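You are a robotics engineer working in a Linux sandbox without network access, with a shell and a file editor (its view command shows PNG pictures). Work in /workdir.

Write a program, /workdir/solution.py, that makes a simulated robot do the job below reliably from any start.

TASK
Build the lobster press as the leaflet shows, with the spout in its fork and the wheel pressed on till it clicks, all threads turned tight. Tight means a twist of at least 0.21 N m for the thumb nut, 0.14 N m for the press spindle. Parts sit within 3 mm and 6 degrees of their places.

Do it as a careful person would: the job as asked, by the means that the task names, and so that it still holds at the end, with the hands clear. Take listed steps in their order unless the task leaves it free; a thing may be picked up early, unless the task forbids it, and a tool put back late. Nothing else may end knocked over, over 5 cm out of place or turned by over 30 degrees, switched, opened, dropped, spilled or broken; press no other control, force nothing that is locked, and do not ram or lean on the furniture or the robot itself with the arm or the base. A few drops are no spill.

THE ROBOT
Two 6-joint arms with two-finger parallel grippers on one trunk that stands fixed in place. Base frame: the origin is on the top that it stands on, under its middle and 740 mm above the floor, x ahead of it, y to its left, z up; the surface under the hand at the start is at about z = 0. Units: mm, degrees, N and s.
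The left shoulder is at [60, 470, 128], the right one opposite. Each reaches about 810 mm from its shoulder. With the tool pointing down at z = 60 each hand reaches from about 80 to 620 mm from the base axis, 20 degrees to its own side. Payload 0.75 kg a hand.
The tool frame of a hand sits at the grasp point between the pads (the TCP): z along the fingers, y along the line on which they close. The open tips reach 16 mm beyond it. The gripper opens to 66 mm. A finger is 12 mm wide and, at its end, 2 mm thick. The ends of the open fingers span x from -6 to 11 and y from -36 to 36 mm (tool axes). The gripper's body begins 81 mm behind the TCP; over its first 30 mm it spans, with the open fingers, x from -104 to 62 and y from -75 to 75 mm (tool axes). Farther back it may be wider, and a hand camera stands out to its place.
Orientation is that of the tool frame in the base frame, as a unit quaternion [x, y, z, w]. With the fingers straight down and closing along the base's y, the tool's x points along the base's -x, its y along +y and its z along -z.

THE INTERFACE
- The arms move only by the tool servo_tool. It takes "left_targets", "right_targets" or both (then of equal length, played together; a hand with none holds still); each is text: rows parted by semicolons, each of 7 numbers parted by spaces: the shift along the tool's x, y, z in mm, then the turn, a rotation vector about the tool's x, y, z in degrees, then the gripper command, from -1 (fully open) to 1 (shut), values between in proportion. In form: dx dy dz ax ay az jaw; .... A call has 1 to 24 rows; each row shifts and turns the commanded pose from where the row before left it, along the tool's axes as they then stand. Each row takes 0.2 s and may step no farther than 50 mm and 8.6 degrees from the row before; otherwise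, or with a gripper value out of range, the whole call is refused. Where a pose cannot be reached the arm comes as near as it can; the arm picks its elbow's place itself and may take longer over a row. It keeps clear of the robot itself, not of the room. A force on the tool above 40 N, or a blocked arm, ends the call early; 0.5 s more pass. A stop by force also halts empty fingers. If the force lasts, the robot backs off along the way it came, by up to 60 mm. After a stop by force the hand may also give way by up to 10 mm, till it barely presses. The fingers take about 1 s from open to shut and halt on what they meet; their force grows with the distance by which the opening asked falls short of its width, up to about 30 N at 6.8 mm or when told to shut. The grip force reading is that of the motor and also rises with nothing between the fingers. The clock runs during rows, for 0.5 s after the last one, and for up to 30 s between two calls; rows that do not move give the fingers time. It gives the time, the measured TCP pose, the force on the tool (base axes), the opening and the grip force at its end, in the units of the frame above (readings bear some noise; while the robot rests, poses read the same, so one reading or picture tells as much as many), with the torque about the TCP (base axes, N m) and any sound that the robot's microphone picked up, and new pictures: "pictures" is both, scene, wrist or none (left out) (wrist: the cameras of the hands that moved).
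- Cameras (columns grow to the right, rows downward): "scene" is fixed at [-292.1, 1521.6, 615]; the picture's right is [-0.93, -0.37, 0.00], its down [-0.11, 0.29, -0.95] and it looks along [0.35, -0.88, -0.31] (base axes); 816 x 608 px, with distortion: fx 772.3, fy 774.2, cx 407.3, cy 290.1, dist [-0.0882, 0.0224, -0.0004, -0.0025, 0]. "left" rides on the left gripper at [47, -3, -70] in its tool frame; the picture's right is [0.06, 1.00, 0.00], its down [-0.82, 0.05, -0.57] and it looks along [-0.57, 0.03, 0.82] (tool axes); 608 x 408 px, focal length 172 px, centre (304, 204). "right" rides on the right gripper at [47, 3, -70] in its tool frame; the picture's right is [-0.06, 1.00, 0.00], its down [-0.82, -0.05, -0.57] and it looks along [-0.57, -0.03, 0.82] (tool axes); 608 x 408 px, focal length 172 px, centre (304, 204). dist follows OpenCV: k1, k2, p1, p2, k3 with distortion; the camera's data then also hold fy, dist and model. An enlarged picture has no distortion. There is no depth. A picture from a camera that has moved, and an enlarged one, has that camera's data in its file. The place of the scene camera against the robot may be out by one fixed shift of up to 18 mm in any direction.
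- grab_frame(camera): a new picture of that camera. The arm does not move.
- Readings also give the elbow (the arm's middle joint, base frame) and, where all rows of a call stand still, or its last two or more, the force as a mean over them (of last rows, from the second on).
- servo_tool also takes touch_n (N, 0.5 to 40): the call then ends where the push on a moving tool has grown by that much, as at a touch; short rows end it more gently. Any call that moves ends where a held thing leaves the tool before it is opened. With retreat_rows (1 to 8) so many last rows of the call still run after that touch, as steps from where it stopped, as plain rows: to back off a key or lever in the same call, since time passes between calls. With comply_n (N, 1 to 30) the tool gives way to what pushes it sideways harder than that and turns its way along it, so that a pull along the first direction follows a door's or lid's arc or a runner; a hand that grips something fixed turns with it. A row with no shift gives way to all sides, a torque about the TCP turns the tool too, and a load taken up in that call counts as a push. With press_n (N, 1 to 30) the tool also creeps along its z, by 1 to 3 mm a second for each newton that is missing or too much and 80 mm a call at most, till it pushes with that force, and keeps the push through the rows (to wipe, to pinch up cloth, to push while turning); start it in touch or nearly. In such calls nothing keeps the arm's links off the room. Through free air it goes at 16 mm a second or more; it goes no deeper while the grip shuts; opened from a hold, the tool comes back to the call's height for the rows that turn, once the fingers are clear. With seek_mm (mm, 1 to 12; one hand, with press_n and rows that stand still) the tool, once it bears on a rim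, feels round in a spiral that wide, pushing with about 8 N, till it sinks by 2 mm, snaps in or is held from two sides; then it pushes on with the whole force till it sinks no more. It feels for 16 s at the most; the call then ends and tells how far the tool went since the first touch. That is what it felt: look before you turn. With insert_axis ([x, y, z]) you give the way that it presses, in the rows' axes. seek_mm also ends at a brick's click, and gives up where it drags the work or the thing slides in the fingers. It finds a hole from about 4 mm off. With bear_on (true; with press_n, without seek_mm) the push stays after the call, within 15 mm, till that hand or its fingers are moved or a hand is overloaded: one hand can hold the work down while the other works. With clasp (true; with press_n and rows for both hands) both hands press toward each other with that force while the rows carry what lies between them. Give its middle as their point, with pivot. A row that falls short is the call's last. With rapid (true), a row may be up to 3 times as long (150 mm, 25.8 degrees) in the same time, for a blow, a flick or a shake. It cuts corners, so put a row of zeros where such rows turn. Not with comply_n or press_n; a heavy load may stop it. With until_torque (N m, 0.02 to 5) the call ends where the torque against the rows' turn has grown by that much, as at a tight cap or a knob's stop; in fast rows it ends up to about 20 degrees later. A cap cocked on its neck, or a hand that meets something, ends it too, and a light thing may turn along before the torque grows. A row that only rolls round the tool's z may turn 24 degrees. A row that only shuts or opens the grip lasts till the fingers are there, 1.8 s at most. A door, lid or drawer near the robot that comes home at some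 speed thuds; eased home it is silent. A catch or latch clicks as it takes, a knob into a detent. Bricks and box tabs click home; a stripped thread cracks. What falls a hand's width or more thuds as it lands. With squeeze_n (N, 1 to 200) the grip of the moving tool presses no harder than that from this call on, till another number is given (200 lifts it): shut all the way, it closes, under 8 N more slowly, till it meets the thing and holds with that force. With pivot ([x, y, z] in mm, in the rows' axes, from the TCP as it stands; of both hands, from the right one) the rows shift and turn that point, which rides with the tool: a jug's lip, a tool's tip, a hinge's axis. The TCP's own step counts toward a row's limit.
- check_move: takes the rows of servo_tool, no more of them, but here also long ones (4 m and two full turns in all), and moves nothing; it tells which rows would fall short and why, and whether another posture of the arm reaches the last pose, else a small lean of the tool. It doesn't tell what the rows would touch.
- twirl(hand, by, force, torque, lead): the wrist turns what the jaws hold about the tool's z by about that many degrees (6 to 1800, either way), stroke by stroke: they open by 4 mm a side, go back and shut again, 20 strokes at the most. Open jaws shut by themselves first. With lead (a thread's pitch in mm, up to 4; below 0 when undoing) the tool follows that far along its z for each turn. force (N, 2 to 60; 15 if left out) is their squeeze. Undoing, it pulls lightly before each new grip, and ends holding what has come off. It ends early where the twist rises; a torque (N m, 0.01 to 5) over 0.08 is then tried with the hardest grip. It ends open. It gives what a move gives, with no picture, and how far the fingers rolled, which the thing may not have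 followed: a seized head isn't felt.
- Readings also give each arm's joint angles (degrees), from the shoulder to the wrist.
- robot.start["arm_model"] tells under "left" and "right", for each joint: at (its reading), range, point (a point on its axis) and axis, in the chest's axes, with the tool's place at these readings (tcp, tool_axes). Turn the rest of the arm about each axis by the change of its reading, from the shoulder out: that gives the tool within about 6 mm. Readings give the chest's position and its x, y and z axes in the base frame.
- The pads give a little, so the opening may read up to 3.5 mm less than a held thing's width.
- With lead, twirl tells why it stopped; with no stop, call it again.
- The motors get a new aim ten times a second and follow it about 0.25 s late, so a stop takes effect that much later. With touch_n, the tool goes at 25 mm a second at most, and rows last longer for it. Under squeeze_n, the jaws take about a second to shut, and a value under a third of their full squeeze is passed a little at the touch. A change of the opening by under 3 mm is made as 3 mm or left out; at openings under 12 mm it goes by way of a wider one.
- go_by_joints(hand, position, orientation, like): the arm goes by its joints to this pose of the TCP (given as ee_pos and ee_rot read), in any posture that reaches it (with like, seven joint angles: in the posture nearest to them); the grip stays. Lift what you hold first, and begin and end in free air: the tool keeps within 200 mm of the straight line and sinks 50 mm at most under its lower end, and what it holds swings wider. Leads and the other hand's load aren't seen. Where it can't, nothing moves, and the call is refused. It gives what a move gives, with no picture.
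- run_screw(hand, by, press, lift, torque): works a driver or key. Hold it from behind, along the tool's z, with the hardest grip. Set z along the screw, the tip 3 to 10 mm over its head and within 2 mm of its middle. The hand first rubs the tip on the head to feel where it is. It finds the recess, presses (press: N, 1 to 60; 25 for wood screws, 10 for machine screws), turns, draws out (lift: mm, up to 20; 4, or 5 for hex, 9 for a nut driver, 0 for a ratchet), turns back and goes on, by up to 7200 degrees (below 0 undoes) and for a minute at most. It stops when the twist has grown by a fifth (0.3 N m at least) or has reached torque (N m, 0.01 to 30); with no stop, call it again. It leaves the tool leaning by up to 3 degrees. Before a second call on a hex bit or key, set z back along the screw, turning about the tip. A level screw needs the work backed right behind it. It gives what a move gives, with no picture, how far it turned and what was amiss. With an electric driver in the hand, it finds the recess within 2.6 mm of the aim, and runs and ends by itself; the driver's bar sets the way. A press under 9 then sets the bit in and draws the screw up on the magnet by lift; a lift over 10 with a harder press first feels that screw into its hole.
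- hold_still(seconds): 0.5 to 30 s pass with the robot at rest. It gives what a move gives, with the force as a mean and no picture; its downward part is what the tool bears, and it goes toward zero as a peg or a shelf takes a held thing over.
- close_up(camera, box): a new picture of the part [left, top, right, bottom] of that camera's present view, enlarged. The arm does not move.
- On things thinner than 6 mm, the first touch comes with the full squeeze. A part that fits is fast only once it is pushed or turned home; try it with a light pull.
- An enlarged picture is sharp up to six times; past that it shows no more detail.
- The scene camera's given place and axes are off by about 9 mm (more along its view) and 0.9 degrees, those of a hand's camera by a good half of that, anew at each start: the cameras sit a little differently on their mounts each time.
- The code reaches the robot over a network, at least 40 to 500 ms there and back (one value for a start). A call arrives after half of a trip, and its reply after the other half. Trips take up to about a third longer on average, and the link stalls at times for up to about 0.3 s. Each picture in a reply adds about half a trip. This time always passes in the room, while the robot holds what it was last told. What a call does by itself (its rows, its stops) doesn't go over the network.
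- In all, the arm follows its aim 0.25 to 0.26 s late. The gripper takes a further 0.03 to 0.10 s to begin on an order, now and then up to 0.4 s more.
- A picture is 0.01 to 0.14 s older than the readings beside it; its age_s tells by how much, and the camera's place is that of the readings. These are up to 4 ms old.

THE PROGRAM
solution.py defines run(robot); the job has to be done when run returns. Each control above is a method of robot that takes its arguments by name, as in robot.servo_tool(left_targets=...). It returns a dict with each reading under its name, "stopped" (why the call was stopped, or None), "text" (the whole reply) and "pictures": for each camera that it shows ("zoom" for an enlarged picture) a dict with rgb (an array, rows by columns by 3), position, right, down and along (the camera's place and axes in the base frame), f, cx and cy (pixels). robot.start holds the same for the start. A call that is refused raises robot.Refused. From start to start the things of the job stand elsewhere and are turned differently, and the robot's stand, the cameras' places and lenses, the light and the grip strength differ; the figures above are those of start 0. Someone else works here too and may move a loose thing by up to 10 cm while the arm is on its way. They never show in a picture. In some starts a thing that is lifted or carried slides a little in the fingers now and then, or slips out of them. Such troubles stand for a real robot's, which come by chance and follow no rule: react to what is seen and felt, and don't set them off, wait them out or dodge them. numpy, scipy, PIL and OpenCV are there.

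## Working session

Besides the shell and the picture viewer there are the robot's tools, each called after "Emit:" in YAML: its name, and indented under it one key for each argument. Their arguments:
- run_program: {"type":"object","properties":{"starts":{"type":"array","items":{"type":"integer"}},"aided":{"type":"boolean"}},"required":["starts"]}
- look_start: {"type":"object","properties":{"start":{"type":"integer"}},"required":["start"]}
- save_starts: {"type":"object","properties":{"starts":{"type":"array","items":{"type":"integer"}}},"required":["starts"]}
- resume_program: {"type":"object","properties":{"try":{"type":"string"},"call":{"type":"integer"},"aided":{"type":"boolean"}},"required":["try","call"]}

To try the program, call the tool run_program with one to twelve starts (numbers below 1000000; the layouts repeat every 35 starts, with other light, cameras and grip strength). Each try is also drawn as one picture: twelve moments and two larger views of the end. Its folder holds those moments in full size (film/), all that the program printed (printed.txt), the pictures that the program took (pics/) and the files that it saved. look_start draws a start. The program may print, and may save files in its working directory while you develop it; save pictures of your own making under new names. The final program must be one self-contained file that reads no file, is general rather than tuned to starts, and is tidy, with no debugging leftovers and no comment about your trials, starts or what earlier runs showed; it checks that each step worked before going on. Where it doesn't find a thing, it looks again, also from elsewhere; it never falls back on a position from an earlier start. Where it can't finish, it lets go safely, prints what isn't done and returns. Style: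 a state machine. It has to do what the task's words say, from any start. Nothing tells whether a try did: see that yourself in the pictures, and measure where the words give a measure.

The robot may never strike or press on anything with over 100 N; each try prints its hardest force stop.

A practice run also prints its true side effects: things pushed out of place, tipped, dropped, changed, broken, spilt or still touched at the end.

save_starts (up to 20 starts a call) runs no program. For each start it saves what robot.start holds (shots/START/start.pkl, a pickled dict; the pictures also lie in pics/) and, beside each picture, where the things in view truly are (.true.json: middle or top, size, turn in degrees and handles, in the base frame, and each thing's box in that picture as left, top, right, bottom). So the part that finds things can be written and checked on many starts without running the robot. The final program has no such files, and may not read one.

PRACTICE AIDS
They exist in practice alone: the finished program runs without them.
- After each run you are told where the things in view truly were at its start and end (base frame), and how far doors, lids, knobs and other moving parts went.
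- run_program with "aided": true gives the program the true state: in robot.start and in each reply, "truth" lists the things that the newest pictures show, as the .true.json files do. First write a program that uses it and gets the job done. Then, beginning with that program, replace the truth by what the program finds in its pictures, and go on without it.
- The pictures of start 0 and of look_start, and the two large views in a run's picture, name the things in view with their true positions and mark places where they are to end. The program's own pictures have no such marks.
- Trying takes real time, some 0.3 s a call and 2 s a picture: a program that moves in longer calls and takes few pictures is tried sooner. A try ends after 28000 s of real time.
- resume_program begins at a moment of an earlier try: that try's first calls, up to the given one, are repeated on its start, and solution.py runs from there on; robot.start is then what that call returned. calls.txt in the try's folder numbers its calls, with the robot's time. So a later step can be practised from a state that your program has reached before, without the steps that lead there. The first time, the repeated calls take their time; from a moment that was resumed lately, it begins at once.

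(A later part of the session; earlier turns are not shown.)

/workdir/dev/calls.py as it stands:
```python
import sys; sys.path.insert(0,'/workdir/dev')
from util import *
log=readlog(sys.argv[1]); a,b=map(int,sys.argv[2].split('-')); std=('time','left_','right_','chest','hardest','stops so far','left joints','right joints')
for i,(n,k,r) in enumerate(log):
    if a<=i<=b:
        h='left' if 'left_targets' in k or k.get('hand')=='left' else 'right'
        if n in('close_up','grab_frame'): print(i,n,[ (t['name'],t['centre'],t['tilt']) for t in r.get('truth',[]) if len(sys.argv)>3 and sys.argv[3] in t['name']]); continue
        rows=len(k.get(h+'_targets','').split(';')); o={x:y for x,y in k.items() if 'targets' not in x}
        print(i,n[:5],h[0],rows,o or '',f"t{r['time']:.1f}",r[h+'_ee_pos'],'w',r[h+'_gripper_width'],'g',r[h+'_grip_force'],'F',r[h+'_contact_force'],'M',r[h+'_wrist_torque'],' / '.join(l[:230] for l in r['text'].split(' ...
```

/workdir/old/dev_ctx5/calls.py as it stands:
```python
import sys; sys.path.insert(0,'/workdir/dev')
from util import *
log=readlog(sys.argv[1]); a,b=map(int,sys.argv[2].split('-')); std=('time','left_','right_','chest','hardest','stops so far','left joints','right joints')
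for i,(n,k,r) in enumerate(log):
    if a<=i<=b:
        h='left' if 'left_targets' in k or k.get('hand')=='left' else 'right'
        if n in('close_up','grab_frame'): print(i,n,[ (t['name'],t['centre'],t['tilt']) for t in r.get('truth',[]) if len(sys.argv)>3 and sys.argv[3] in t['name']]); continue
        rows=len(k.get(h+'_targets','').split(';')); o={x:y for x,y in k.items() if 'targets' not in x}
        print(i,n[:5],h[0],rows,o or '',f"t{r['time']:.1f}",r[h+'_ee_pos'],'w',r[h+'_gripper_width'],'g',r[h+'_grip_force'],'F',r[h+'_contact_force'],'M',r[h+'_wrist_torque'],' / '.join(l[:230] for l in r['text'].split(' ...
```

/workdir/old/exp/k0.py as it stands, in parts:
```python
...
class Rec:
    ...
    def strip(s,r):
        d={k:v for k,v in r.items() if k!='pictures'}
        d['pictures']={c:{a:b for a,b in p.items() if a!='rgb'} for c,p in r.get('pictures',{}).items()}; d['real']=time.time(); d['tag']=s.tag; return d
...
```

Emit:
run_program:
  starts: [0,5,12,13,14,17,22,26]
  aided: true

```text
start 0: the program ran to its end; ended at 1353 s after 657 calls; force stops 0; side effects: none; picture: runs/036_start0/film.png
truly, at the start (base frame, mm): press base middle [272.0, 55.0, 92.0], turned 161.0 degrees; juice pot middle [267.0, 390.0, 36.0], turned -80.0 degrees; shell basket middle [279.0, 267.0, 46.0], turned -91.0 degrees; plunger middle [440.0, 385.0, 25.0], turned -91.0 degrees; column middle [453.0, -125.0, 72.0], turned -90.0 degrees; column middle [453.0, -200.0, 72.0], turned -90.0 degrees; yoke middle [368.0, -200.0, 25.0], turned -90.0 degrees; thumb nut middle [293.0, -305.0, 18.0], turned -49.0 degrees; thumb nut middle [277.0, -197.0, 18.0], turned 88.0 degrees; press spindle middle [418.0, -318.0, 19.0], turned -100.0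 degrees; hand wheel middle [402.0, 261.0, 19.0], turned -174.0 degrees; peg drainer middle [363.0, -200.0, 17.0], turned -90.0 degrees; pot tray middle [351.0, 327.0, 8.0], turned -91.0 degrees; lobster press leaflet middle [615.0, -12.0, 133.0], turned -89.0 degrees
truly, at the end (base frame, mm): press base middle [272.0, 55.0, 92.0], turned 161.0 degrees; juice pot middle [273.0, 58.0, 53.0], turned 161.0 degrees; shell basket middle [272.0, 55.0, 68.0], turned -76.0 degrees; plunger middle [273.0, 55.0, 111.0], turned 39.0 degrees; column middle [353.0, 28.0, 90.0], turned -8.0 degrees; column middle [192.0, 82.0, 90.0], turned 16.0 degrees; yoke middle [272.0, 55.0, 168.0], turned 161.0 degrees; thumb nut middle [353.0, 27.0, 185.0], turned -66.0 degrees; thumb nut middle [192.0, 83.0, 185.0], turned -108.0 degrees; press spindle middle [272.0, 55.0, 173.0], turned -86.0 degrees; hand wheel middle [272.0, 55.0, 213.0], turned 101.0 degrees; pot tray middle [350.0, 328.0, 8.0], turned -91.0 degrees; napkin middle [310.0, 641.0, 16.0], its own corners [[349.0, 653.0, 1.0], [399.0, 598.0, 15.0], [298.0, 469.0, 1.0], [214.0, 746.0, 1.0]], 37% lying open; peg drainer middle [363.0, -200.0, 17.0], turned -90.0 degrees
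check: the basket does not show on its seat
take: a part slipped out of the left hand
carry: a part slipped out of the left hand
take: the right arm did not get through: right hand out of reach, approached as far as the arm can: row 12 (row 12: joint 5 at its end (1 is at the shoulder); short by 23.0 mm and 8.0 degrees)
carry: the yoke does not go down onto its seat
The press is built.

start 5: the program ran to its end; ended at 1091 s after 585 calls; force stops 0; side effects: none; picture: runs/036_start5/film.png
truly, at the start (base frame, mm): press base middle [308.0, 120.0, 92.0], turned -1.0 degrees; juice pot middle [325.0, 395.0, 35.0], turned -90.0 degrees; shell basket middle [293.0, 278.0, 46.0], turned -90.0 degrees; plunger middle [451.0, 400.0, 25.0], turned -90.0 degrees; column middle [456.0, -117.0, 72.0], turned -89.0 degrees; column middle [457.0, -192.0, 72.0], turned -89.0 degrees; yoke middle [354.0, -78.0, 24.0], turned 68.0 degrees; thumb nut middle [214.0, -188.0, 14.0], turned 51.0 degrees; thumb nut middle [293.0, -277.0, 18.0], turned 171.0 degrees; press spindle middle [491.0, -242.0, 19.0], turned -63.0 degrees; hand wheel middle [431.0, 282.0, 19.0], turned -90.0 degrees; peg drainer middle [368.0, -194.0, 17.0], turned -89.0 degrees; pot tray middle [363.0, 340.0, 8.0], turned -90.0 degrees; lobster press leaflet middle [623.0, 130.0, 133.0], turned -91.0 degrees
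truly, at the end (base frame, mm): press base middle [308.0, 120.0, 92.0], turned -1.0 degrees; juice pot middle [309.0, 117.0, 53.0], turned -1.0 degrees; shell basket middle [308.0, 120.0, 68.0], turned -47.0 degrees; plunger middle [308.0, 119.0, 111.0], turned -92.0 degrees; column middle [222.0, 122.0, 90.0], turned 16.0 degrees; column middle [393.0, 119.0, 90.0], turned -103.0 degrees; yoke middle [308.0, 120.0, 168.0], turned 179.0 degrees; thumb nut middle [223.0, 122.0, 185.0], turned -20.0 degrees; thumb nut middle [393.0, 118.0, 185.0], turned 4.0 degrees; press spindle middle [308.0, 120.0, 173.0], turned -79.0 degrees; hand wheel middle [308.0, 120.0, 213.0], turned -31.0 degrees; pot tray middle [361.0, 341.0, 8.0], turned -90.0 degrees; napkin middle [310.0, 641.0, 16.0], its own corners [[349.0, 653.0, 1.0], [399.0, 598.0, 15.0], [298.0, 469.0, 1.0], [213.0, 746.0, 1.0]], 37% lying open; peg drainer middle [370.0, -196.0, 17.0], turned -88.0 degrees
check: the press does not show where it stood
The press is built.

start 12: the program ran to its end; ended at 1050 s after 579 calls; force stops 0; side effects: none; picture: runs/036_start12/film.png
truly, at the start (base frame, mm): press base middle [264.0, 85.0, 92.0], turned -157.0 degrees; juice pot middle [312.0, 389.0, 35.0], turned -88.0 degrees; shell basket middle [284.0, 270.0, 46.0], turned -88.0 degrees; plunger middle [438.0, 398.0, 25.0], turned -88.0 degrees; column middle [451.0, -103.0, 72.0], turned -91.0 degrees; column middle [450.0, -178.0, 72.0], turned -91.0 degrees; yoke middle [394.0, -317.0, 22.0], turned 143.0 degrees; thumb nut middle [300.0, -74.0, 18.0], turned 14.0 degrees; thumb nut middle [250.0, -265.0, 18.0], turned 99.0 degrees; press spindle middle [491.0, -42.0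, 15.0], turned -27.0 degrees; hand wheel middle [422.0, 279.0, 19.0], turned -88.0 degrees; peg drainer middle [360.0, -177.0, 17.0], turned -91.0 degrees; pot tray middle [352.0, 335.0, 8.0], turned -88.0 degrees; lobster press leaflet middle [623.0, 70.0, 133.0], turned -90.0 degrees; smoker tray middle [243.0, -275.0, -183.0], turned -90.0 degrees; smoker lid middle [158.0, -275.0, -166.0], turned -90.0 degrees
truly, at the end (base frame, mm): press base middle [264.0, 85.0, 92.0], turned -157.0 degrees; juice pot middle [263.0, 88.0, 53.0], turned -156.0 degrees; shell basket middle [265.0, 84.0, 68.0], turned 172.0 degrees; plunger middle [264.0, 85.0, 111.0], turned 115.0 degrees; column middle [342.0, 119.0, 90.0], turned -83.0 degrees; column middle [186.0, 51.0, 90.0], turned 23.0 degrees; yoke middle [264.0, 85.0, 168.0], turned 23.0 degrees; thumb nut middle [342.0, 118.0, 185.0], turned -131.0 degrees; thumb nut middle [186.0, 51.0, 185.0], turned 144.0 degrees; press spindle middle [491.0, -42.0, 15.0], turned -27.0 degrees; hand wheel middle [422.0, 279.0, 19.0], turned -88.0 degrees; lobster press leaflet middle [623.0, 70.0, 133.0], turned -90.0 degrees; peg drainer middle [360.0, -177.0, 17.0], turned -91.0 degrees; pot tray middle [352.0, 335.0, 8.0], turned -88.0 degrees; napkin middle [310.0, 641.0, 16.0], its own corners [[349.0, 653.0, 1.0], [399.0, 598.0, 15.0], [298.0, 469.0, 1.0], [214.0, 746.0, 1.0]], 37% lying open
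take: the fingers missed the nut
take: the fingers met something on their way to the nut
choose: neither hand can get at the spindle
choose: neither hand can get at the spindle
choose: neither hand can get at the spindle
choose: neither hand can get at the spindle
choose: neither hand can get at the spindle
choose: neither hand can get at the spindle

start 13: the program ran to its end; ended at 1066 s after 555 calls; force stops 0; side effects: none; picture: runs/036_start13/film.png
truly, at the start (base frame, mm): press base middle [357.0, 52.0, 92.0], turned -26.0 degrees; juice pot middle [313.0, 367.0, 35.0], turned -84.0 degrees; shell basket middle [293.0, 248.0, 46.0], turned -84.0 degrees; plunger middle [438.0, 385.0, 25.0], turned -84.0 degrees; column middle [453.0, -125.0, 72.0], turned -90.0 degrees; column middle [453.0, -200.0, 72.0], turned -90.0 degrees; yoke middle [369.0, -285.0, 24.0], turned -83.0 degrees; thumb nut middle [289.0, -282.0, 18.0], turned -33.0 degrees; thumb nut middle [214.0, -213.0, 14.0], turned 47.0 degrees; press spindle middle [307.0, -116.0, 19.0], turned -37.0 degrees; hand wheel middle [430.0, 241.0, 19.0], turned -70.0 degrees; peg drainer middle [363.0, -200.0, 17.0], turned -90.0 degrees; lobster press leaflet middle [616.0, 80.0, 133.0], turned -90.0 degrees; pot tray middle [356.0, 316.0, 8.0], turned -84.0 degrees
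truly, at the end (base frame, mm): press base middle [357.0, 52.0, 92.0], turned -27.0 degrees; juice pot middle [356.0, 51.0, 53.0], turned -25.0 degrees; shell basket middle [357.0, 52.0, 68.0], turned 31.0 degrees; plunger middle [357.0, 52.0, 111.0], turned 32.0 degrees; column middle [433.0, 14.0, 90.0], turned -17.0 degrees; column middle [282.0, 91.0, 90.0], turned -13.0 degrees; yoke middle [358.0, 52.0, 168.0], turned -27.0 degrees; thumb nut middle [281.0, 90.0, 185.0], turned 65.0 degrees; thumb nut middle [106.0, -281.0, 14.0], turned -88.0 degrees; press spindle middle [315.0, -105.0, 19.0], turned 52.0 degrees; hand wheel middle [430.0, 240.0, 19.0], turned -69.0 degrees; pot tray middle [356.0, 316.0, 8.0], turned -84.0 degrees; napkin middle [310.0, 641.0, 16.0], its own corners [[349.0, 653.0, 1.0], [399.0, 598.0, 15.0], [298.0, 469.0, 1.0], [214.0, 746.0, 1.0]], 37% lying open; peg drainer middle [363.0, -200.0, 17.0], turned -90.0 degrees
carry: the pot does not go down onto its seat
carry: the right arm did not get through: right hand out of reach, approached as far as the arm can: row 10 (row 10: joint 5 at its end (1 is at the shoulder); short by 13.0 mm and 0.0 degrees)
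check: the basket does not show on its seat
carry: a part slipped out of the left hand
carry: a part slipped out of the left hand
take: a part slipped out of the right hand
set_down: a part slipped out of the right hand
take: the fingers missed the nut
find: the right arm did not get through: right hand out of reach, approached as far as the arm can: row 3 (row 3: joint 5 at its end (1 is at the shoulder); short by 14.0 mm and 0.0 degrees)
find: the right arm did not get through: right hand out of reach, approached as far as the arm can: row 3 (row 3: joint 5 at its end (1 is at the shoulder); short by 8.0 mm and 0.0 degrees)
find: the right arm did not get through: right hand out of reach, approached as far as the arm can: row 3 (row 3: joint 5 at its end (1 is at the shoulder); short by 16.0 mm and 0.0 degrees)

start 14: the program ran to its end; ended at 1220 s after 631 calls; force stops 1, the hardest at 40 N; side effects: none; picture: runs/036_start14/film.png
truly, at the start (base frame, mm): press base middle [288.0, 79.0, 92.0], turned -88.0 degrees; juice pot middle [325.0, 395.0, 35.0], turned -90.0 degrees; shell basket middle [293.0, 278.0, 46.0], turned -90.0 degrees; plunger middle [451.0, 400.0, 25.0], turned -90.0 degrees; column middle [453.0, -125.0, 72.0], turned -90.0 degrees; column middle [453.0, -200.0, 72.0], turned -90.0 degrees; yoke middle [402.0, -221.0, 15.0], turned 89.0 degrees; thumb nut middle [245.0, -125.0, 18.0], turned -9.0 degrees; thumb nut middle [264.0, -203.0, 18.0], turned -91.0 degrees; press spindle middle [501.0, -341.0, 15.0], turned -43.0 degrees; hand wheel middle [440.0, 243.0, 20.0], turned 117.0 degrees; peg drainer middle [363.0, -200.0, 17.0], turned -90.0 degrees; pot tray middle [363.0, 340.0, 8.0], turned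 -90.0 degrees; lobster press leaflet middle [624.0, 67.0, 133.0], turned -91.0 degrees
truly, at the end (base frame, mm): press base middle [288.0, 79.0, 92.0], turned -88.0 degrees; juice pot middle [284.0, 78.0, 53.0], turned -88.0 degrees; shell basket middle [288.0, 78.0, 68.0], turned -138.0 degrees; plunger middle [288.0, 77.0, 111.0], turned -178.0 degrees; column middle [292.0, -6.0, 90.0], turned -13.0 degrees; column middle [285.0, 163.0, 90.0], turned 116.0 degrees; yoke middle [288.0, 78.0, 168.0], turned 92.0 degrees; thumb nut middle [285.0, 164.0, 185.0], turned -77.0 degrees; thumb nut middle [291.0, -6.0, 185.0], turned 33.0 degrees; press spindle middle [288.0, 78.0, 173.0], turned -167.0 degrees; hand wheel middle [288.0, 78.0, 213.0], turned -178.0 degrees; pot tray middle [363.0, 340.0, 8.0], turned -90.0 degrees; napkin middle [310.0, 641.0, 16.0], its own corners [[349.0, 653.0, 1.0], [399.0, 598.0, 15.0], [298.0, 469.0, 1.0], [214.0, 746.0, 1.0]], 37% lying open; peg drainer middle [284.0, -143.0, 32.0], turned -98.0 degrees
carry: the left arm did not get through: stopped in row 4 (left hand): the force on the tool passed its limit at 40 N (the readings are from after the stop); the commanded pose is now the measured one
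take: the fingers met something on their way to the nut
take: the nut is stuck
take: the fingers met something on their way to the spindle
fasten: the left arm did not get through: left hand out of reach, approached as far as the arm can: row 1 (row 1: the arm can't take that pose from this posture; short by 0.0 mm and 3.0 degrees)
The press is built.

start 17: the program ran to its end; ended at 1395 s after 710 calls; force stops 0; side effects: none; picture: runs/036_start17/film.png
truly, at the start (base frame, mm): press base middle [361.0, 64.0, 92.0], turned -154.0 degrees; juice pot middle [312.0, 378.0, 35.0], turned -86.0 degrees; shell basket middle [276.0, 241.0, 46.0], turned 100.0 degrees; plunger middle [437.0, 392.0, 25.0], turned -86.0 degrees; column middle [453.0, -125.0, 72.0], turned -90.0 degrees; column middle [453.0, -200.0, 72.0], turned -90.0 degrees; yoke middle [368.0, -200.0, 25.0], turned -90.0 degrees; thumb nut middle [304.0, -200.0, 18.0], turned -166.0 degrees; thumb nut middle [250.0, -265.0, 18.0], turned -112.0 degrees; press spindle middle [299.0, -128.0, 19.0], turned -99.0 degrees; hand wheel middle [426.0, 273.0, 19.0], turned -86.0 degrees; peg drainer middle [363.0, -200.0, 17.0], turned -90.0 degrees; pot tray middle [354.0, 326.0, 8.0], turned -86.0 degrees; lobster press leaflet middle [619.0, 153.0, 133.0], turned -89.0 degrees
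truly, at the end (base frame, mm): press base middle [361.0, 63.0, 92.0], turned -154.0 degrees; juice pot middle [359.0, 65.0, 53.0], turned -154.0 degrees; shell basket middle [360.0, 61.0, 68.0], turned -101.0 degrees; plunger middle [360.0, 61.0, 111.0], turned 145.0 degrees; column middle [284.0, 26.0, 90.0], turned -20.0 degrees; column middle [438.0, 100.0, 90.0], turned 138.0 degrees; yoke middle [361.0, 63.0, 168.0], turned -154.0 degrees; thumb nut middle [284.0, 27.0, 185.0], turned 91.0 degrees; thumb nut middle [437.0, 100.0, 185.0], turned 100.0 degrees; press spindle middle [361.0, 63.0, 173.0], turned -94.0 degrees; hand wheel middle [361.0, 63.0, 213.0], turned 176.0 degrees; pot tray middle [352.0, 327.0, 8.0], turned -86.0 degrees; napkin middle [310.0, 641.0, 16.0], its own corners [[349.0, 653.0, 1.0], [399.0, 598.0, 15.0], [298.0, 469.0, 1.0], [214.0, 746.0, 1.0]], 37% lying open; peg drainer middle [363.0, -200.0, 17.0], turned -90.0 degrees; lobster press leaflet middle [619.0, 153.0, 133.0], turned -89.0 degrees
check: the plunger does not show on its seat
take: the fingers missed the nut
take: the fingers met something on their way to the nut
carry: the right arm did not get through: right hand out of reach, approached as far as the arm can: row 7 (row 7: joint 5 at its end (1 is at the shoulder); short by 4.0 mm and 0.0 degrees)
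carry: the right arm did not get through: right hand out of reach, approached as far as the arm can: row 1 (row 1: joint 5 at its end (1 is at the shoulder); short by 17.0 mm and 0.0 degrees)
carry: the right arm did not get through: right hand out of reach, approached as far as the arm can: row 1 (row 1: joint 5 at its end (1 is at the shoulder); short by 13.0 mm and 1.0 degrees)
The press is built.

start 22: the program ran to its end; ended at 521 s after 284 calls; force stops 0; side effects: none; picture: runs/036_start22/film.png
truly, at the start (base frame, mm): press base middle [361.0, 54.0, 92.0], turned 24.0 degrees; juice pot middle [321.0, 389.0, 35.0], turned -86.0 degrees; shell basket middle [298.0, 270.0, 46.0], turned -86.0 degrees; plunger middle [446.0, 403.0, 25.0], turned -86.0 degrees; column middle [456.0, -131.0, 72.0], turned -89.0 degrees; column middle [457.0, -206.0, 72.0], turned -89.0 degrees; yoke middle [382.0, -326.0, 24.0], turned -93.0 degrees; thumb nut middle [309.0, -185.0, 18.0], turned -67.0 degrees; thumb nut middle [304.0, -272.0, 18.0], turned 145.0 degrees; press spindle middle [486.0, -291.0, 19.0], turned 145.0 degrees; hand wheel middle [435.0, 284.0, 19.0], turned -86.0 degrees; peg drainer middle [367.0, -207.0, 17.0], turned -89.0 degrees; lobster press leaflet middle [629.0, 45.0, 133.0], turned -92.0 degrees; pot tray middle [363.0, 337.0, 8.0], turned -86.0 degrees
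truly, at the end (base frame, mm): press base middle [361.0, 54.0, 92.0], turned 24.0 degrees; juice pot middle [364.0, 51.0, 53.0], turned 24.0 degrees; shell basket middle [362.0, 55.0, 68.0], turned 1.0 degrees; plunger middle [360.0, 54.0, 111.0], turned 74.0 degrees; column middle [283.0, 20.0, 90.0], turned -4.0 degrees; column middle [438.0, 88.0, 90.0], turned 115.0 degrees; yoke middle [361.0, 54.0, 168.0], turned -156.0 degrees; thumb nut middle [309.0, -185.0, 18.0], turned -67.0 degrees; thumb nut middle [304.0, -272.0, 18.0], turned 145.0 degrees; press spindle middle [486.0, -291.0, 19.0], turned 145.0 degrees; hand wheel middle [435.0, 284.0, 19.0], turned -86.0 degrees; peg drainer middle [367.0, -207.0, 17.0], turned -89.0 degrees; pot tray middle [363.0, 337.0, 8.0], turned -86.0 degrees; napkin middle [310.0, 641.0, 16.0], its own corners [[349.0, 653.0, 1.0], [399.0, 598.0, 15.0], [298.0, 469.0, 1.0], [214.0, 746.0, 1.0]], 37% lying open
choose: neither hand can get at the nut
choose: neither hand can get at the nut
choose: neither hand can get at the nut
choose: neither hand can get at the nut
choose: neither hand can get at the nut
choose: neither hand can get at the nut

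start 26: the program ran to its end; ended at 743 s after 414 calls; force stops 0; side effects: none; picture: runs/036_start26/film.png
truly, at the start (base frame, mm): press base middle [342.0, 60.0, 92.0], turned 168.0 degrees; juice pot middle [301.0, 371.0, 35.0], turned -87.0 degrees; shell basket middle [276.0, 253.0, 46.0], turned -87.0 degrees; plunger middle [427.0, 383.0, 25.0], turned -87.0 degrees; column middle [456.0, -103.0, 72.0], turned -88.0 degrees; column middle [459.0, -178.0, 72.0], turned -88.0 degrees; yoke middle [385.0, -319.0, 22.0], turned 53.0 degrees; thumb nut middle [352.0, -75.0, 18.0], turned 13.0 degrees; thumb nut middle [260.0, -287.0, 18.0], turned -2.0 degrees; press spindle middle [209.0, -157.0, 16.0], turned 179.0 degrees; hand wheel middle [413.0, 265.0, 19.0], turned -87.0 degrees; peg drainer middle [369.0, -181.0, 17.0], turned -88.0 degrees; pot tray middle [342.0, 319.0, 8.0], turned -87.0 degrees; lobster press leaflet middle [624.0, 93.0, 133.0], turned -89.0 degrees
truly, at the end (base frame, mm): press base middle [342.0, 60.0, 92.0], turned 168.0 degrees; juice pot middle [343.0, 65.0, 53.0], turned 169.0 degrees; shell basket middle [342.0, 63.0, 68.0], turned -37.0 degrees; plunger middle [342.0, 61.0, 111.0], turned -110.0 degrees; column middle [259.0, 78.0, 90.0], turned 23.0 degrees; column middle [426.0, 43.0, 90.0], turned -100.0 degrees; yoke middle [343.0, 60.0, 168.0], turned 169.0 degrees; thumb nut middle [259.0, 78.0, 185.0], turned -39.0 degrees; thumb nut middle [260.0, -287.0, 18.0], turned -2.0 degrees; press spindle middle [209.0, -157.0, 17.0], turned -163.0 degrees; hand wheel middle [414.0, 265.0, 19.0], turned -87.0 degrees; peg drainer middle [369.0, -181.0, 17.0], turned -88.0 degrees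; pot tray middle [342.0, 319.0, 8.0], turned -87.0 degrees; napkin middle [310.0, 641.0, 16.0], its own corners [[349.0, 653.0, 1.0], [399.0, 598.0, 15.0], [298.0, 469.0, 1.0], [214.0, 746.0, 1.0]], 37% lying open
check: the plunger does not show on its seat
choose: neither hand can get at the nut
choose: neither hand can get at the nut
choose: neither hand can get at the nut
choose: neither hand can get at the nut
choose: neither hand can get at the nut
choose: neither hand can get at the nut
```

```bash
cd /workdir; for d in runs/036_*; do echo "== $d"; grep "^!!\|^END\|dev stop\|Error" $d/dev.txt | cut -c1-150; grep "^[A-Z]" $d/dev.txt | tail -1; done
```

```text
== runs/036_start0
!! TROUBLE #115 check: the basket does not show on its seat
!! TROUBLE #129 take: a part slipped out of the left hand
!! TROUBLE #180 carry: a part slipped out of the left hand
!! TROUBLE #278 take: the right arm did not get through: right hand out of reach, approached as far as the arm can: row 12 (row 12: joint 5 at its end
!! TROUBLE #311 carry: the yoke does not go down onto its seat
END #657 t 1353 cpu 73
END #657 t 1353 cpu 73
== runs/036_start12
!! TROUBLE #365 take: the fingers missed the nut
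!! TROUBLE #400 take: the fingers met something on their way to the nut
!! TROUBLE #546 choose: neither hand can get at the spindle
!! TROUBLE #555 choose: neither hand can get at the spindle
!! TROUBLE #561 choose: neither hand can get at the spindle
!! TROUBLE #567 choose: neither hand can get at the spindle
!! TROUBLE #573 choose: neither hand can get at the spindle
!! TROUBLE #579 choose: neither hand can get at the spindle
dev stop
RECOVER spindle #579 t 1049 cpu 96
== runs/036_start13
!! TROUBLE #85 carry: the pot does not go down onto its seat
!! TROUBLE #114 carry: the right arm did not get through: right hand out of reach, approached as far as the arm can: row 10 (row 10: joint 5 at its en
!! TROUBLE #171 check: the basket does not show on its seat
!! TROUBLE #217 carry: a part slipped out of the left hand
!! TROUBLE #235 carry: a part slipped out of the left hand
!! TROUBLE #508 take: a part slipped out of the right hand
!! TROUBLE #526 set_down: a part slipped out of the right hand
!! TROUBLE #543 take: the fingers missed the nut
!! TROUBLE #549 find: the right arm did not get through: right hand out of reach, approached as far as the arm can: row 3 (row 3: joint 5 at its end (
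!! TROUBLE #552 find: the right arm did not get through: right hand out of reach, approached as far as the arm can: row 3 (row 3: joint 5 at its end (
!! TROUBLE #555 find: the right arm did not get through: right hand out of reach, approached as far as the arm can: row 3 (row 3: joint 5 at its end (
dev stop
RECOVER nut #555 t 1066 cpu 90
== runs/036_start14
!! TROUBLE #378 carry: the left arm did not get through: stopped in row 4 (left hand): the force on the tool passed its limit at 40 N (the readings ar
!! TROUBLE #399 take: the fingers met something on their way to the nut
!! TROUBLE #422 take: the nut is stuck
!! TROUBLE #514 take: the fingers met something on their way to the spindle
!! TROUBLE #620 fasten: the left arm did not get through: left hand out of reach, approached as far as the arm can: row 1 (row 1: the arm can't take t
END #631 t 1220 cpu 77
END #631 t 1220 cpu 77
== runs/036_start17
!! TROUBLE #156 check: the plunger does not show on its seat
!! TROUBLE #308 take: the fingers missed the nut
!! TROUBLE #439 take: the fingers met something on their way to the nut
!! TROUBLE #577 carry: the right arm did not get through: right hand out of reach, approached as far as the arm can: row 7 (row 7: joint 5 at its end 
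!! TROUBLE #578 carry: the right arm did not get through: right hand out of reach, approached as far as the arm can: row 1 (row 1: joint 5 at its end 
!! TROUBLE #579 carry: the right arm did not get through: right hand out of reach, approached as far as the arm can: row 1 (row 1: joint 5 at its end 
END #710 t 1395 cpu 80
END #710 t 1395 cpu 80
== runs/036_start22
!! TROUBLE #254 choose: neither hand can get at the nut
!! TROUBLE #260 choose: neither hand can get at the nut
!! TROUBLE #266 choose: neither hand can get at the nut
!! TROUBLE #272 choose: neither hand can get at the nut
!! TROUBLE #278 choose: neither hand can get at the nut
!! TROUBLE #284 choose: neither hand can get at the nut
dev stop
RECOVER nut #284 t 521 cpu 73
== runs/036_start26
!! TROUBLE #141 check: the plunger does not show on its seat
!! TROUBLE #381 choose: neither hand can get at the nut
!! TROUBLE #390 choose: neither hand can get at the nut
!! TROUBLE #396 choose: neither hand can get at the nut
!! TROUBLE #402 choose: neither hand can get at the nut
!! TROUBLE #408 choose: neither hand can get at the nut
!! TROUBLE #414 choose: neither hand can get at the nut
dev stop
RECOVER nut #414 t 743 cpu 76
== runs/036_start5
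!! TROUBLE #196 check: the press does not show where it stood
END #585 t 1091 cpu 69
END #585 t 1091 cpu 69
```

```bash
cd /workdir
sed -n '/^CHOOSE pot/,/^CHOOSE nut/p' runs/036_start0/dev.txt | cut -c1-135 | sed 's/  */ /g; s/ cpu [0-9]*//' | awk '/^CHOOSE column/{c++} c<1 || /yoke|TROUBLE/ || c>=3' | head -170
```

```text
CHOOSE pot #54 t 135
 route 0.1 left direct lean 0->0
TAKE pot #54 t 135
 #56 recheck share 0.74/202 grade 0.55 TRUE-est [-2.5 2. 2.7] tilt 1/0
 #65 in hand w 2.5 share 0.86/138 moved [1.0 1.3 2.5 -0.6 0.6 0.4] TRUE-est [-3.5 2.4 2.7] tilt 1/1
CARRY pot #65 t 150
 #67 in hand w 2.2 share 0.80/137 moved [0.7 0.2 2.9 -0.1 1.5 1.9] TRUE-est [-1.5 -2.1 3.4] tilt 3/3
 #71 register share 0.91/186 [-0.4 0.5 -0.2]
 # 80 STOP stopped in row 1 (left hand): the force on the tool changed by as much as was asked; the commanded pose now li
 # 81 STOP stopped in row 1 (left hand): the force on the tool changed by as much as was asked; the commanded pose now li
 #81 lower left -2.4 [-0.0 -0.6 -2.4 -0.0 -0.1 -0.1] F [-1.9 2.6 -2.8] w 2.2
 #82 in hand w 2.2 share 0.85/136 moved [-0.1 0.0 -1.4 0.2 -0.2 0.4] TRUE-est [-1.6 -1. 1.4] tilt 0/0
FASTEN pot #82 t 171
CHECK pot #85 t 176
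 #86 register share 0.88/248 [-0.3 0.7 -0.3]
 #86 seated True share 0.91/204 grade 0.62 [-0.9 1.1 -2.1 -0.3 0.1 -0.2] TRUE-est [-2.3 0.4 0. ] tilt 0/0
CHOOSE basket #86 t 176
 route 0.0 left direct lean 0->0
TAKE basket #86 t 176
 #88 recheck share 0.88/185 grade 0.65 TRUE-est [-4.3 1.1 2.3] tilt 0/0
 #95 in hand w 3.1 share 0.78/139 moved [0.1 1.6 0.2 -0.4 -0.1 0.0] TRUE-est [-3.9 1.5 2.2] tilt 0/0
CARRY basket #95 t 191
 #97 in hand w 3.1 share 0.82/138 moved [-0.1 -0.5 0.5 0.1 -0.1 0.0] TRUE-est [0.6 1.2 2.8] tilt 1/1
 #98 register share 0.80/358 [-0.6 0.6 -0. ]
 #103 lower left 8.4 [0.6 -0.6 8.4 -0.6 -0.6 -0.3] F [ 0. -1.2 0. ] w 3.1
 #108 lower left -2.2 [-0.3 -1.1 -2.2 -0.1 -0.0 -0.2] F [-1. -1. 1.4] w 2.8
 #109 in hand w 2.8 share 0.78/104 moved [3.3 0.4 -1.6 0.0 1.8 -0.0] TRUE-est [-0.4 1.2 1.6] tilt 2/2
FASTEN basket #109 t 224
CHECK basket #112 t 230
 #113 register share 0.80/271 [-0.4 0.1 -0.4]
 #113 seated False share 0.97/145 grade 0.65 [3.1 0.0 -1.8 0.1 -0.3 0.0] TRUE-est [2.6 1.6 0. ] tilt 0/0
 #115 register share 0.84/305 [ 0.1 -0.1 0.3]
 #115 seated False share 0.79/156 grade 0.65 [3.2 -0.5 -0.1 -0.3 -0.1 0.1] TRUE-est [2.6 1.6 0. ] tilt 0/0
!! TROUBLE #115 check: the basket does not show on its seat
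RECOVER basket #115 t 232
 #117 follow_press share 0.84/430 TRUE-est [-1.4 1.6 0. ] tilt 0/0
CHOOSE basket #117 t 234
FIND basket #117 t 234
 #121 hunt basket 0.74 [276. 53. 66.] t0 | 0.25 [283. 38. 80.] t2 TRUE-est [-0.1 1.8 1.9] tilt 0/0
CHOOSE basket #121 t 240
 route 0.0 left direct lean 0->0
TAKE basket #121 t 240
 #123 recheck share 0.93/144 grade 0.79 TRUE-est [-0.1 1.5 2.3] tilt 0/0
 # 129 STOP stopped in row 5 (left hand): the held thing left the tool; the commanded pose is now the measured one
 ! take a part slipped out of the left hand
!! TROUBLE #129 take: a part slipped out of the left hand
RECOVER basket #129 t 255
 #134 follow_press share 0.83/427 TRUE-est [-1.4 1.6 0. ] tilt 0/0
CHOOSE basket #134 t 263
FIND basket #134 t 263
 #138 hunt basket 0.74 [273. 54. 66.] t2 | 0.28 [285. 44. 77.] t5 TRUE-est [0.6 2.2 2.1] tilt 0/2
CHOOSE basket #138 t 270
 route 0.0 left direct lean 2->0
TAKE basket #138 t 270
 #140 recheck share 0.89/137 grade 0.80 TRUE-est [-0.2 1.4 2.3] tilt 0/0
 #147 in hand w 2.5 share 0.83/135 moved [-0.6 1.2 0.9 -0.7 0.1 -0.0] TRUE-est [-0.2 1.9 3. ] tilt 1/1
CARRY basket #147 t 284
 #149 in hand w 2.5 share 0.87/132 moved [0.0 -0.0 -1.1 0.2 -0.0 0.0] TRUE-est [-0.2 1.9 1.9] tilt 0/1
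 #150 register share 0.74/356 [-0.5 0.3 0.1]
 #163 lower left -1.4 [0.9 -1.3 -1.4 -0.2 -0.2 -0.2] F [ 1.6 -0.3 1.8] w 2.5
 #164 in hand w 2.5 share 0.82/103 moved [0.2 -0.3 1.2 0.0 0.1 -0.0] TRUE-est [0.6 2.2 2.5] tilt 0/0
FASTEN basket #164 t 302
CHECK basket #167 t 307
 #168 register share 0.89/234 [-0.3 -0.1 -0.3]
 #168 seated True share 0.93/165 grade 0.76 [-0.7 -1.1 -1.8 0.1 -0.0 0.0] TRUE-est [-1.4 0.6 0. ] tilt 0/0
CHOOSE plunger #168 t 307
 route 0.0 left direct lean 0->0
TAKE plunger #168 t 307
 #170 recheck share 0.90/125 grade 0.65 TRUE-est [-5.8 3.9 -0.7] tilt 0/0
 #179 in hand w 21.1 share 0.83/89 moved [-0.9 0.5 -0.3 -0.0 -0.7 -0.0] TRUE-est [-5.7 4.1 -0.3] tilt 0/0
CARRY plunger #179 t 323
 # 180 STOP stopped in row 7 (left hand): the held thing left the tool; the commanded pose is now the measured one
!! TROUBLE #180 carry: a part slipped out of the left hand
RECOVER plunger #180 t 326
CHOOSE plunger #183 t 332
FIND plunger #183 t 332
 #185 hunt plunger 0.65 [442. 347. 26.] t1 | 0.25 [418. 334. 26.] t5 TRUE-est [-5.2 4. -0.6] tilt 0/1
 #189 hunt plunger 0.63 [442. 347. 25.] t1 | 0.14 [424. 327. 25.] t7 TRUE-est [-5.3 4.3 -0.4] tilt 0/1
CHOOSE plunger #189 t 340
 route 0.0 left direct lean 0->0
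TAKE plunger #189 t 340
 #191 recheck share 0.86/125 grade 0.62 TRUE-est [-4.8 4.3 -1. ] tilt 0/0
 #197 in hand w 21.1 share 0.90/89 moved [-0.7 -0.1 -0.7 0.1 -0.6 -0.0] TRUE-est [-5.4 4.1 -0.8] tilt 0/0
CARRY plunger #197 t 351
 #200 in hand w 21.1 share 0.88/89 moved [-0.0 -0.0 -0.1 -0.0 -0.1 -0.0] TRUE-est [-1.9 1.5 -1.7] tilt 2/1
 #202 register share 0.73/202 [0. 0.4 0.1]
 # 210 STOP stopped in row 1 (left hand): the force on the tool changed by as much as was asked; the commanded pose now li
 # 211 STOP stopped in row 1 (left hand): the force on the tool changed by as much as was asked; the commanded pose now li
 #211 lower left 1.4 [0.9 -0.8 1.4 -0.3 -0.1 0.2] F [-0.8 0.8 -0.8] w 21.1
 #212 in hand w 21.1 share 0.78/87 moved [-0.6 0.3 0.9 -0.9 -1.3 0.1] TRUE-est [-1.5 1.5 -1. ] tilt 0/1
FASTEN plunger #212 t 372
CHECK plunger #215 t 377
 #216 register share 0.88/116 [0.5 0.2 0.2]
 #216 seated True share 0.98/112 grade 0.70 [0.9 1.0 1.0 -0.1 0.4 -0.0] TRUE-est [-0.4 2.6 0. ] tilt 0/0
CHOOSE yoke #277 t 491
TAKE yoke #277 t 491
!! TROUBLE #278 take: the right arm did not get through: right hand out of reach, approached as far as the arm can: row 12 (row 12: joi
RECOVER yoke #278 t 495
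CHOOSE yoke #280 t 497
FIND yoke #280 t 497
 #282 hunt yoke 0.70 [ 367. -203. 24.] t0 | 0.34 [ 367. -203. 23.] t1 TRUE-est [1.4 3.3 1.1] tilt 0/0
 #286 hunt yoke 0.70 [ 367. -203. 24.] t0 | 0.34 [ 367. -202. 25.] t5 TRUE-est [1.5 3.1 1.2] tilt 0/0
CHOOSE yoke #286 t 507
TAKE yoke #286 t 507
CARRY yoke #296 t 523
!! TROUBLE #311 carry: the yoke does not go down onto its seat
RECOVER yoke #311 t 551
CARRY yoke #317 t 563
FASTEN yoke #334 t 589
CHECK yoke #337 t 594
```

```bash
cd /workdir; python3 dev/calls.py 036_start0 99-112 | cut -c1-200; echo; sed -n '/^CARRY yoke/,/^CHOOSE nut/p' runs/036_start0/dev.txt | grep -v STOP | cut -c1-135 | sed 's/  */ /g; s/ cpu [0-9]*//'; python3 dev/calls.py 036_start0 299-312 | cut -c1-230 | sed 's/stopped in row.*changed by as much as was asked.*/TOUCH/'
```

```text
99 servo l 1  t195.9 [311.3, 75.2, 172.1] w 3.1 g 30.2 F [3.6, -6.3, -2.5] M [0.12, -0.09, -0.01] 
100 servo l 1  t196.9 [311.2, 75.5, 173.5] w 3.1 g 30.3 F [3.0, -4.3, -3.6] M [0.02, -0.13, -0.01] 
101 servo l 1  t197.8 [310.5, 76.3, 176.9] w 3.1 g 29.9 F [1.2, -1.7, -4.2] M [-0.05, -0.11, 0.01] 
102 servo l 2 {'touch_n': 9} t199.8 [310.6, 76.6, 159.6] w 3.1 g 29.6 F [2.0, -2.5, -0.9] M [0.13, -0.08, 0.02] 
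103 servo l 4 {'touch_n': 15} t202.3 [311.3, 75.6, 120.1] w 3.1 g 30.0 F [0.0, -1.2, 0.0] M [0.15, -0.09, 0.0] 
104 servo l 3 {'press_n': 8, 'seek_mm': 6, 'insert_axis': [0.017603998873915283, 0.0012458239064696264, 0.9998442614459722]} t220.3 [316.9, 70.9, 109.4] w 2.8 g 29.9 F [-4.4, 7.3, 8.0] M [0.04, 0.1, -
105 servo l 1  t221.2 [314.4, 70.8, 110.7] w 2.8 g 29.7 F [-4.9, 5.2, -4.9] M [0.02, -0.06, -0.09] 
106 servo l 1  t222.2 [314.7, 70.9, 110.9] w 2.8 g 29.9 F [-2.7, 1.7, -4.3] M [0.21, -0.06, -0.13] 
107 servo l 1  t223.2 [315.1, 71.7, 112.7] w 2.8 g 29.8 F [-4.4, 3.2, -5.1] M [0.01, -0.03, -0.1] 
108 servo l 1 {'touch_n': 8} t224.4 [316.1, 70.6, 109.7] w 2.8 g 30.2 F [-1.0, -1.0, 1.4] M [0.02, 0.01, -0.11] 
109 close_up []
110 servo l 1  t226.3 [322.0, 72.2, 109.4] w 23.9 g 0.2 F [2.9, -3.3, 1.1] M [0.05, 0.05, -0.02] 
111 servo l 5  t228.1 [326.0, 73.5, 176.2] w 23.9 g 0.1 F [-0.3, -0.8, -1.4] M [-0.02, -0.05, 0.0] 
112 servo l 1  t229.7 [326.4, 73.7, 177.8] w 66.0 g 0.0 F [-0.9, 1.0, -2.3] M [-0.06, -0.07, 0.01] 

CARRY yoke #296 t 523
 #298 in hand w 37.8 share 0.90/193 moved [0.1 -0.4 -6.6 -0.5 -4.4 2.2] TRUE-est [-0.3 1.4 0. ] tilt 6/6
 #300 register share 0.40/60 [-3.4 -4.7 -0. ]
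 #309 lower left 29.9 [-0.3 -0.8 29.9 0.3 -0.2 0.4] F [-3.9 -5.2 -3.9] w 37.8
 #311 lower left 3.1 [0.0 0.6 3.1 1.1 -0.5 0.7] F [2.9 5.1 5.7] w 37.8
!! TROUBLE #311 carry: the yoke does not go down onto its seat
RECOVER yoke #311 t 551
 #317 follow_press share 0.84/603 TRUE-est [-1.4 1.6 0. ] tilt 0/0
CARRY yoke #317 t 563
 #320 in hand w 37.8 share 0.84/204 moved [-2.7 -0.3 5.4 -0.0 0.0 1.3] TRUE-est [-0.6 2.1 -0.1] tilt 1/2
 #324 register share 0.59/59 [-2.7 -3.2 0. ]
 #331 lower left 22.7 [-0.0 0.8 22.7 -0.5 0.6 -1.8] F [-3.5 -1.6 -7.2] w 37.8
 #333 lower left 0.3 [0.1 -0.4 0.3 0.8 0.5 0.5] F [-1.6 -2.3 -3.8] w 37.8
 #334 in hand w 37.8 share 0.82/187 moved [0.1 -0.0 0.0 0.1 -1.5 0.2] TRUE-est [-0.7 1.6 -0.8] tilt 0/1
FASTEN yoke #334 t 589
CHECK yoke #337 t 594
 #338 register share 0.85/281 [-0.7 0.1 -0.2]
 #338 seated True share 0.81/307 grade 0.74 [-0.7 0.0 -0.4 0.3 -0.1 0.4] TRUE-est [-1.4 1.6 0. ] tilt 0/0
CHOOSE nut #338 t 594
299 servo r 1  t530.9 [278.3, 51.4, 242.4] w 37.8 g 29.0 F [6.6, 8.7, -1.5] M [-0.13, -0.02, 0.0] 
300 close_up []
301 servo r 2  t532.6 [271.3, 47.7, 209.4] w 37.8 g 28.6 F [4.7, 7.2, -3.2] M [-0.1, -0.03, 0.06] 
302 servo r 1  t533.7 [270.1, 48.1, 213.4] w 37.8 g 28.3 F [-2.6, -4.0, -7.1] M [0.05, -0.09, -0.06] 
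303 servo r 1  t534.6 [271.3, 47.1, 215.1] w 37.8 g 29.1 F [-2.8, -3.4, -6.0] M [0.13, -0.03, -0.05] 
304 servo r 1  t535.6 [272.5, 46.8, 212.8] w 37.8 g 28.5 F [1.1, 0.9, -1.8] M [-0.09, 0.07, 0.02] 
305 servo r 1  t536.6 [272.5, 47.4, 215.0] w 37.8 g 28.4 F [-2.6, -6.1, -6.9] M [0.09, -0.05, -0.07] 
306 servo r 1  t537.5 [272.4, 47.0, 211.0] w 37.8 g 28.4 F [0.8, 2.1, -3.1] M [-0.1, 0.06, 0.06] 
307 servo r 1  t538.5 [272.1, 47.4, 210.8] w 37.8 g 28.5 F [-0.2, -0.2, -3.7] M [-0.16, 0.0, 0.07] 
308 servo r 2 {'touch_n': 9} t539.8 [271.8, 47.6, 207.4] w 37.8 g 28.9 F [-3.0, -4.3, -2.4] M [0.15, -0.04, -0.08] TOUCH
309 servo r 1 {'touch_n': 9} t541.1 [271.7, 46.8, 207.5] w 37.8 g 28.8 F [-3.9, -5.2, -3.9] M [0.19, 0.14, -0.1] TOUCH
310 servo r 3 {'press_n': 8, 'seek_mm': 6, 'insert_axis': [-0.49522904929242745, 0.006186333222996252, 0.868740420389297]} t550.3 [274.2, 52.6, 180.6] w 37.8 g 28.4 F [-0.1, 1.1, 1.4] M [-0.1, 0.0, 0.04] the right tool went since 
311 servo r 1 {'touch_n': 8} t551.2 [274.6, 52.8, 180.5] w 37.8 g 29.3 F [2.9, 5.1, 5.7] M [-0.25, -0.02, 0.28] 
312 servo r 3 {'touch_n': 16} t552.9 [274.7, 52.1, 197.6] w 37.8 g 28.5 F [-3.6, -6.5, -7.1] M [0.11, -0.01, 0.0] 
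```

```bash
cd /workdir; cat > dev/stat.py <<'P'
import sys,re,glob,collections
# per carry: in-hand, register, lower
D=collections.defaultdict(list)
for f in sorted(glob.glob(f'/workdir/runs/{sys.argv[1]}_start*/dev.txt')):
    s=f.split('start')[1].split('/')[0]; cur=None
    for l in open(f):
        m=re.match(r'([A-Z_]+) (\w+) #(\d+)',l)
        if m and m[1]!='TROUBLE':
            cur=None
            if m[1]=='CARRY': cur=[f'{s}#{m[3]}']; D[m[2]].append(cur)
        elif cur is not None:
            if 'register' in l: cur.append('R'+re.sub(r'\s+',' ',l.split('share ')[1].strip()))
            if 'lower left' in l: cur.append('L'+l.split('left ')[1].split()[0])
            if 'in hand' in l: cur.append('h'+l.split('share ')[1][2:4]+'t'+(l.split('tilt ')[1].split()[0] if 'tilt' in l else ''))
            if 'TROUBLE' in l: cur.append('!'+l.split(': ')[1][:28].strip())
for k,v in D.items():
    if len(sys.argv)<3 or k in sys.argv[2:]:
        print(k); [print('  ',' '.join(c)) for c in v]
P
mv dev/stat.py dev/carries.py; python3 dev/carries.py 036
```

```text
pot
   0#65 h80t3/3 R0.91/186 [-0.4 0.5 -0.2] L-2.4 h85t0/0
   12#66 h78t1/1 R0.81/185 [-0.9 -0.4 0.2] L-0.9 h82t0/0
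   13#69 h70t1/0 R0.84/158 [-0.2 0.6 -0.3] L10.9 L3.2 !the pot does not go down ont
   13#90 h73t8/8
   13#113 !the right arm did not get th
   13#114 h70t12/2 R0.98/118 [0.4 1. 0.5] L-5.1 h69t10/3
   14#60 h84t2/1 R0.87/130 [-0.6 0. -0.4] L-2.3 h81t0/0
   17#67 h83t2/2 R0.82/117 [-0.8 0.3 0.2] L-2.3 h81t0/0
   22#58 h81t1/1 R0.86/191 [ 0.4 -0.8 -0.1] L-3.1 h78t0/1
   26#58 h82t1/1 R0.78/203 [ 0.1 -0. 0.4] L-2.6 h81t0/0
   5#61 h86t2/1 R0.93/161 [ 0.7 -0. -0.9] L-1.9 h84t1/0
basket
   0#95 h82t1/1 R0.80/358 [-0.6 0.6 -0. ] L8.4 L-2.2 h78t2/2
   0#147 h87t0/1 R0.74/356 [-0.5 0.3 0.1] L-1.4 h82t0/0
   12#99 h83t1/1 R0.86/287 [ 0.2 0.1 -0.1] L-0.9 h76t0/0
   13#145 h80t1/1 R0.81/249 [0.3 0.2 0.3] L8.1 L-1.4 h81t2/4
   13#185 h79t0/0 R0.75/288 [-0.3 0.5 0.4] L-1.6 h82t0/0
   14#86 h84t1/1 R0.69/329 [-0. -0.1 -0.5] L-0.9 h77t1/2
   17#99 h82t9/3 R0.71/170 [-0.4 -0.2 0.3] L53.2 L-0.8 h86t2/1
   22#87 h80t1/0 R0.83/273 [-0.4 -0.6 0.1] L9.7 L-1.8 h76t0/0
   26#88 h77t1/1 R0.67/314 [-0.1 -0.2 0.2] L8.6 L-2.4 h71t0/2
   5#86 h82t1/1 R0.72/328 [-0.1 0.8 -0. ] L-2.3 h80t0/0
plunger
   0#179 !a part slipped out of the le
   0#197 h88t2/1 R0.73/202 [0. 0.4 0.1] L1.4 h78t0/1
   12#129 h78t2/2 R0.66/326 [ 0.2 -0.1 0.1] L1.3 h81t0/1
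   13#216 !a part slipped out of the le
   13#234 !a part slipped out of the le
   13#253 h84t0/1 R0.74/386 [-0.5 0.1 -0. ] L1.9 h88t0/1
   14#116 h93t2/1 R0.75/193 [-0.4 -0.1 0.3] L1.0 h87t0/1
   17#133 h90t1/1 R0.66/225 [-0.3 -1.9 -0.2] L1.7 h93t0/1
   17#174 h89t1/0 R0.66/235 [-0.3 -1.8 -0.3] L2.1 h85t0/0
   22#117 h85t1/1 R0.62/337 [-0.1 1. 0.1] L1.4 h83t0/0
   26#119 h86t2/2 R0.73/264 [-0.2 0.5 -0.1] L8.2 L1.1 h93t0/1
   26#158 h82t2/2 R0.63/272 [-0.1 0.5 0.1] L1.6 h91t0/0
   5#113 h83t1/1 R0.76/287 [-0.5 -0.5 -0.1] L1.1 h87t0/0
column
   0#229 h95t1/1 R0.93/69 [-0.3 -0.4 0.1] L0.2 h94t0/0
   0#254 h95t1/1 R0.98/51 [-0.5 -0.8 -0. ] L7.6 L-0.5 h97t0/0
   12#157 h89t1/1 R1.00/55 [-0.2 -0.7 -0. ] L0.7 h94t0/1
   12#186 h89t1/1 R0.89/37 [-1.1 -0.6 0. ] L0.6 h96t0/0
   13#286 h94t1/0 R1.00/47 [-0.3 -0.6 0.2] L8.5 L-2.7 h96t0/0
   13#315 h96t1/1 R0.98/65 [ 0.7 0. -0.2] L10.9 L-6.4 h77t0/5
   14#143 h89t1/1 R0.88/230 [-0.4 -0.5 -0. ] L8.0 L-1.8 h91t0/0
   14#189 h94t1/0 R0.87/246 [0. 0.3 0.1] L-0.2 h88t0/0
   17#208 h95t1/1 R0.86/234 [ 0.4 -0.1 -0.1] L-0.1 h91t0/1
   17#253 h92t1/1 R0.91/93 [ 0.3 1.5 -0. ] L1.1 h92t0/1
   22#154 h91t1/1 R0.89/130 [ 0. 0.3 -0. ] L-0.2 h97t0/0
   22#205 h84t2/1 R0.80/107 [ 0.6 -0.4 -0.1] L0.1 h91t0/0
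   26#189 h96t1/1 R0.94/63 [-0.2 -0.2 -0.2] L8.0 L-2.6 h96t0/0
   26#219 h95t1/0 R0.95/37 [-0.3 -0.8 0.1] L0.5 h97t0/0
   5#144 h84t2/2 R0.89/53 [-0.8 -1. 0.1] L-0.5 h91t0/2
   5#177 h77t2/3 R0.88/42 [-0.6 1. -0.2] L1.2 h84t0/0
yoke
   0#296 h90t6/6 R0.40/60 [-3.4 -4.7 -0. ] L29.9 L3.1 !the yoke does not go down on
   0#317 h84t1/2 R0.59/59 [-2.7 -3.2 0. ] L22.7 L0.3 h82t0/1
   12#232
   12#248 h82t2/1 R0.88/179 [-0.9 -0. -0. ] L-0.7 h82t0/0
   13#369 h84t1/1 R0.83/170 [ 0.8 -0.4 -0.1] L1.0 h79t1/1
   14#218 h78t2/2 R0.76/45 [ 1.2 -2.7 0.2] L-0.6 h78t0/1
   17#282 h85t2/2 R0.79/128 [ 0.9 -1. 0. ] L22.4 L-3.7 h82t1/0
   22#233 h82t2/2 R0.88/184 [ 1.2 0.3 -0.5] L22.3 L0.1 h82t2/2
   26#247
   26#268 h80t0/1 R0.64/137 [ 0.2 -2.7 -0.1] L12.3 L1.4 h74t0/2
   5#234 h85t0/0 R0.84/128 [-0.4 0.4 0.2] L-0.4 h86t0/0
nut
   0#370 h69t0/1 R0.81/286 [-0.6 -0.8 0. ] L1.9 L-4.4
   0#467 h82t1/1 R0.87/265 [-0. 1.1 -0.6] L-2.9
   12#278 h79t1/1 R0.68/271 [ 0.1 0.4 -0.2] L-2.3
   12#421 h70t0/0 R0.73/208 [0.3 1.1 0.2] L2.2 L-3.4
   13#418 h67t1/1 R0.75/210 [ 0.4 0.1 -0.1] L1.9 L-3.9
   14#251 h73t1/0 R0.78/205 [-0.2 0.2 0.2] L-3.1
   14#377 !the left arm did not get thr
   14#426 h72t4/0 h67t4/0 R0.70/225 [ 0.5 -0.5 0.2] L2.2 L-3.8
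   17#328 h75t1/1 R0.78/216 [-0.3 0. -0.1] L-1.6
   17#460 h70t1/1 R0.64/269 [ 0.4 0.6 -0. ] L-3.1
   26#301 h81t0/0 R0.71/272 [-0.4 -0.8 -0.4] L-3.0
   5#287 h74t0/0 R0.82/364 [-0. 0. 0.] L-2.0
   5#400 h80t0/0 R0.87/391 [ 1. 0.5 -0.5] L2.0 L-4.1
spindle
   0#574 h91t1/1 R0.81/216 [-1. -0.3 0.4] L0.0
   14#530 h86t2/2 R0.76/195 [0. 0.1 0.5] L-0.3
   17#576 !the right arm did not get th
   17#577 !the right arm did not get th
   17#578 !the right arm did not get th
   17#602 h70t1/0 R0.67/218 [ 0.4 -1.5 0.5] L7.7 L-1.1
   5#503 h81t3/2 R0.69/118 [-0.2 -1.9 0.5] L29.7 L-1.8
wheel
   0#641 h86t1/1 R0.71/600 [-0.6 0.2 -0. ] L1.3
   14#602 h82t3/3 R0.78/558 [-0.1 -0.4 -0.7] L-1.4
   17#688 h80t1/1 R0.60/690 [0.2 0. 0.5] L-2.3
   5#568 h80t1/1 R0.81/602 [ 0.1 0.2 -0.9] L-1.0
```

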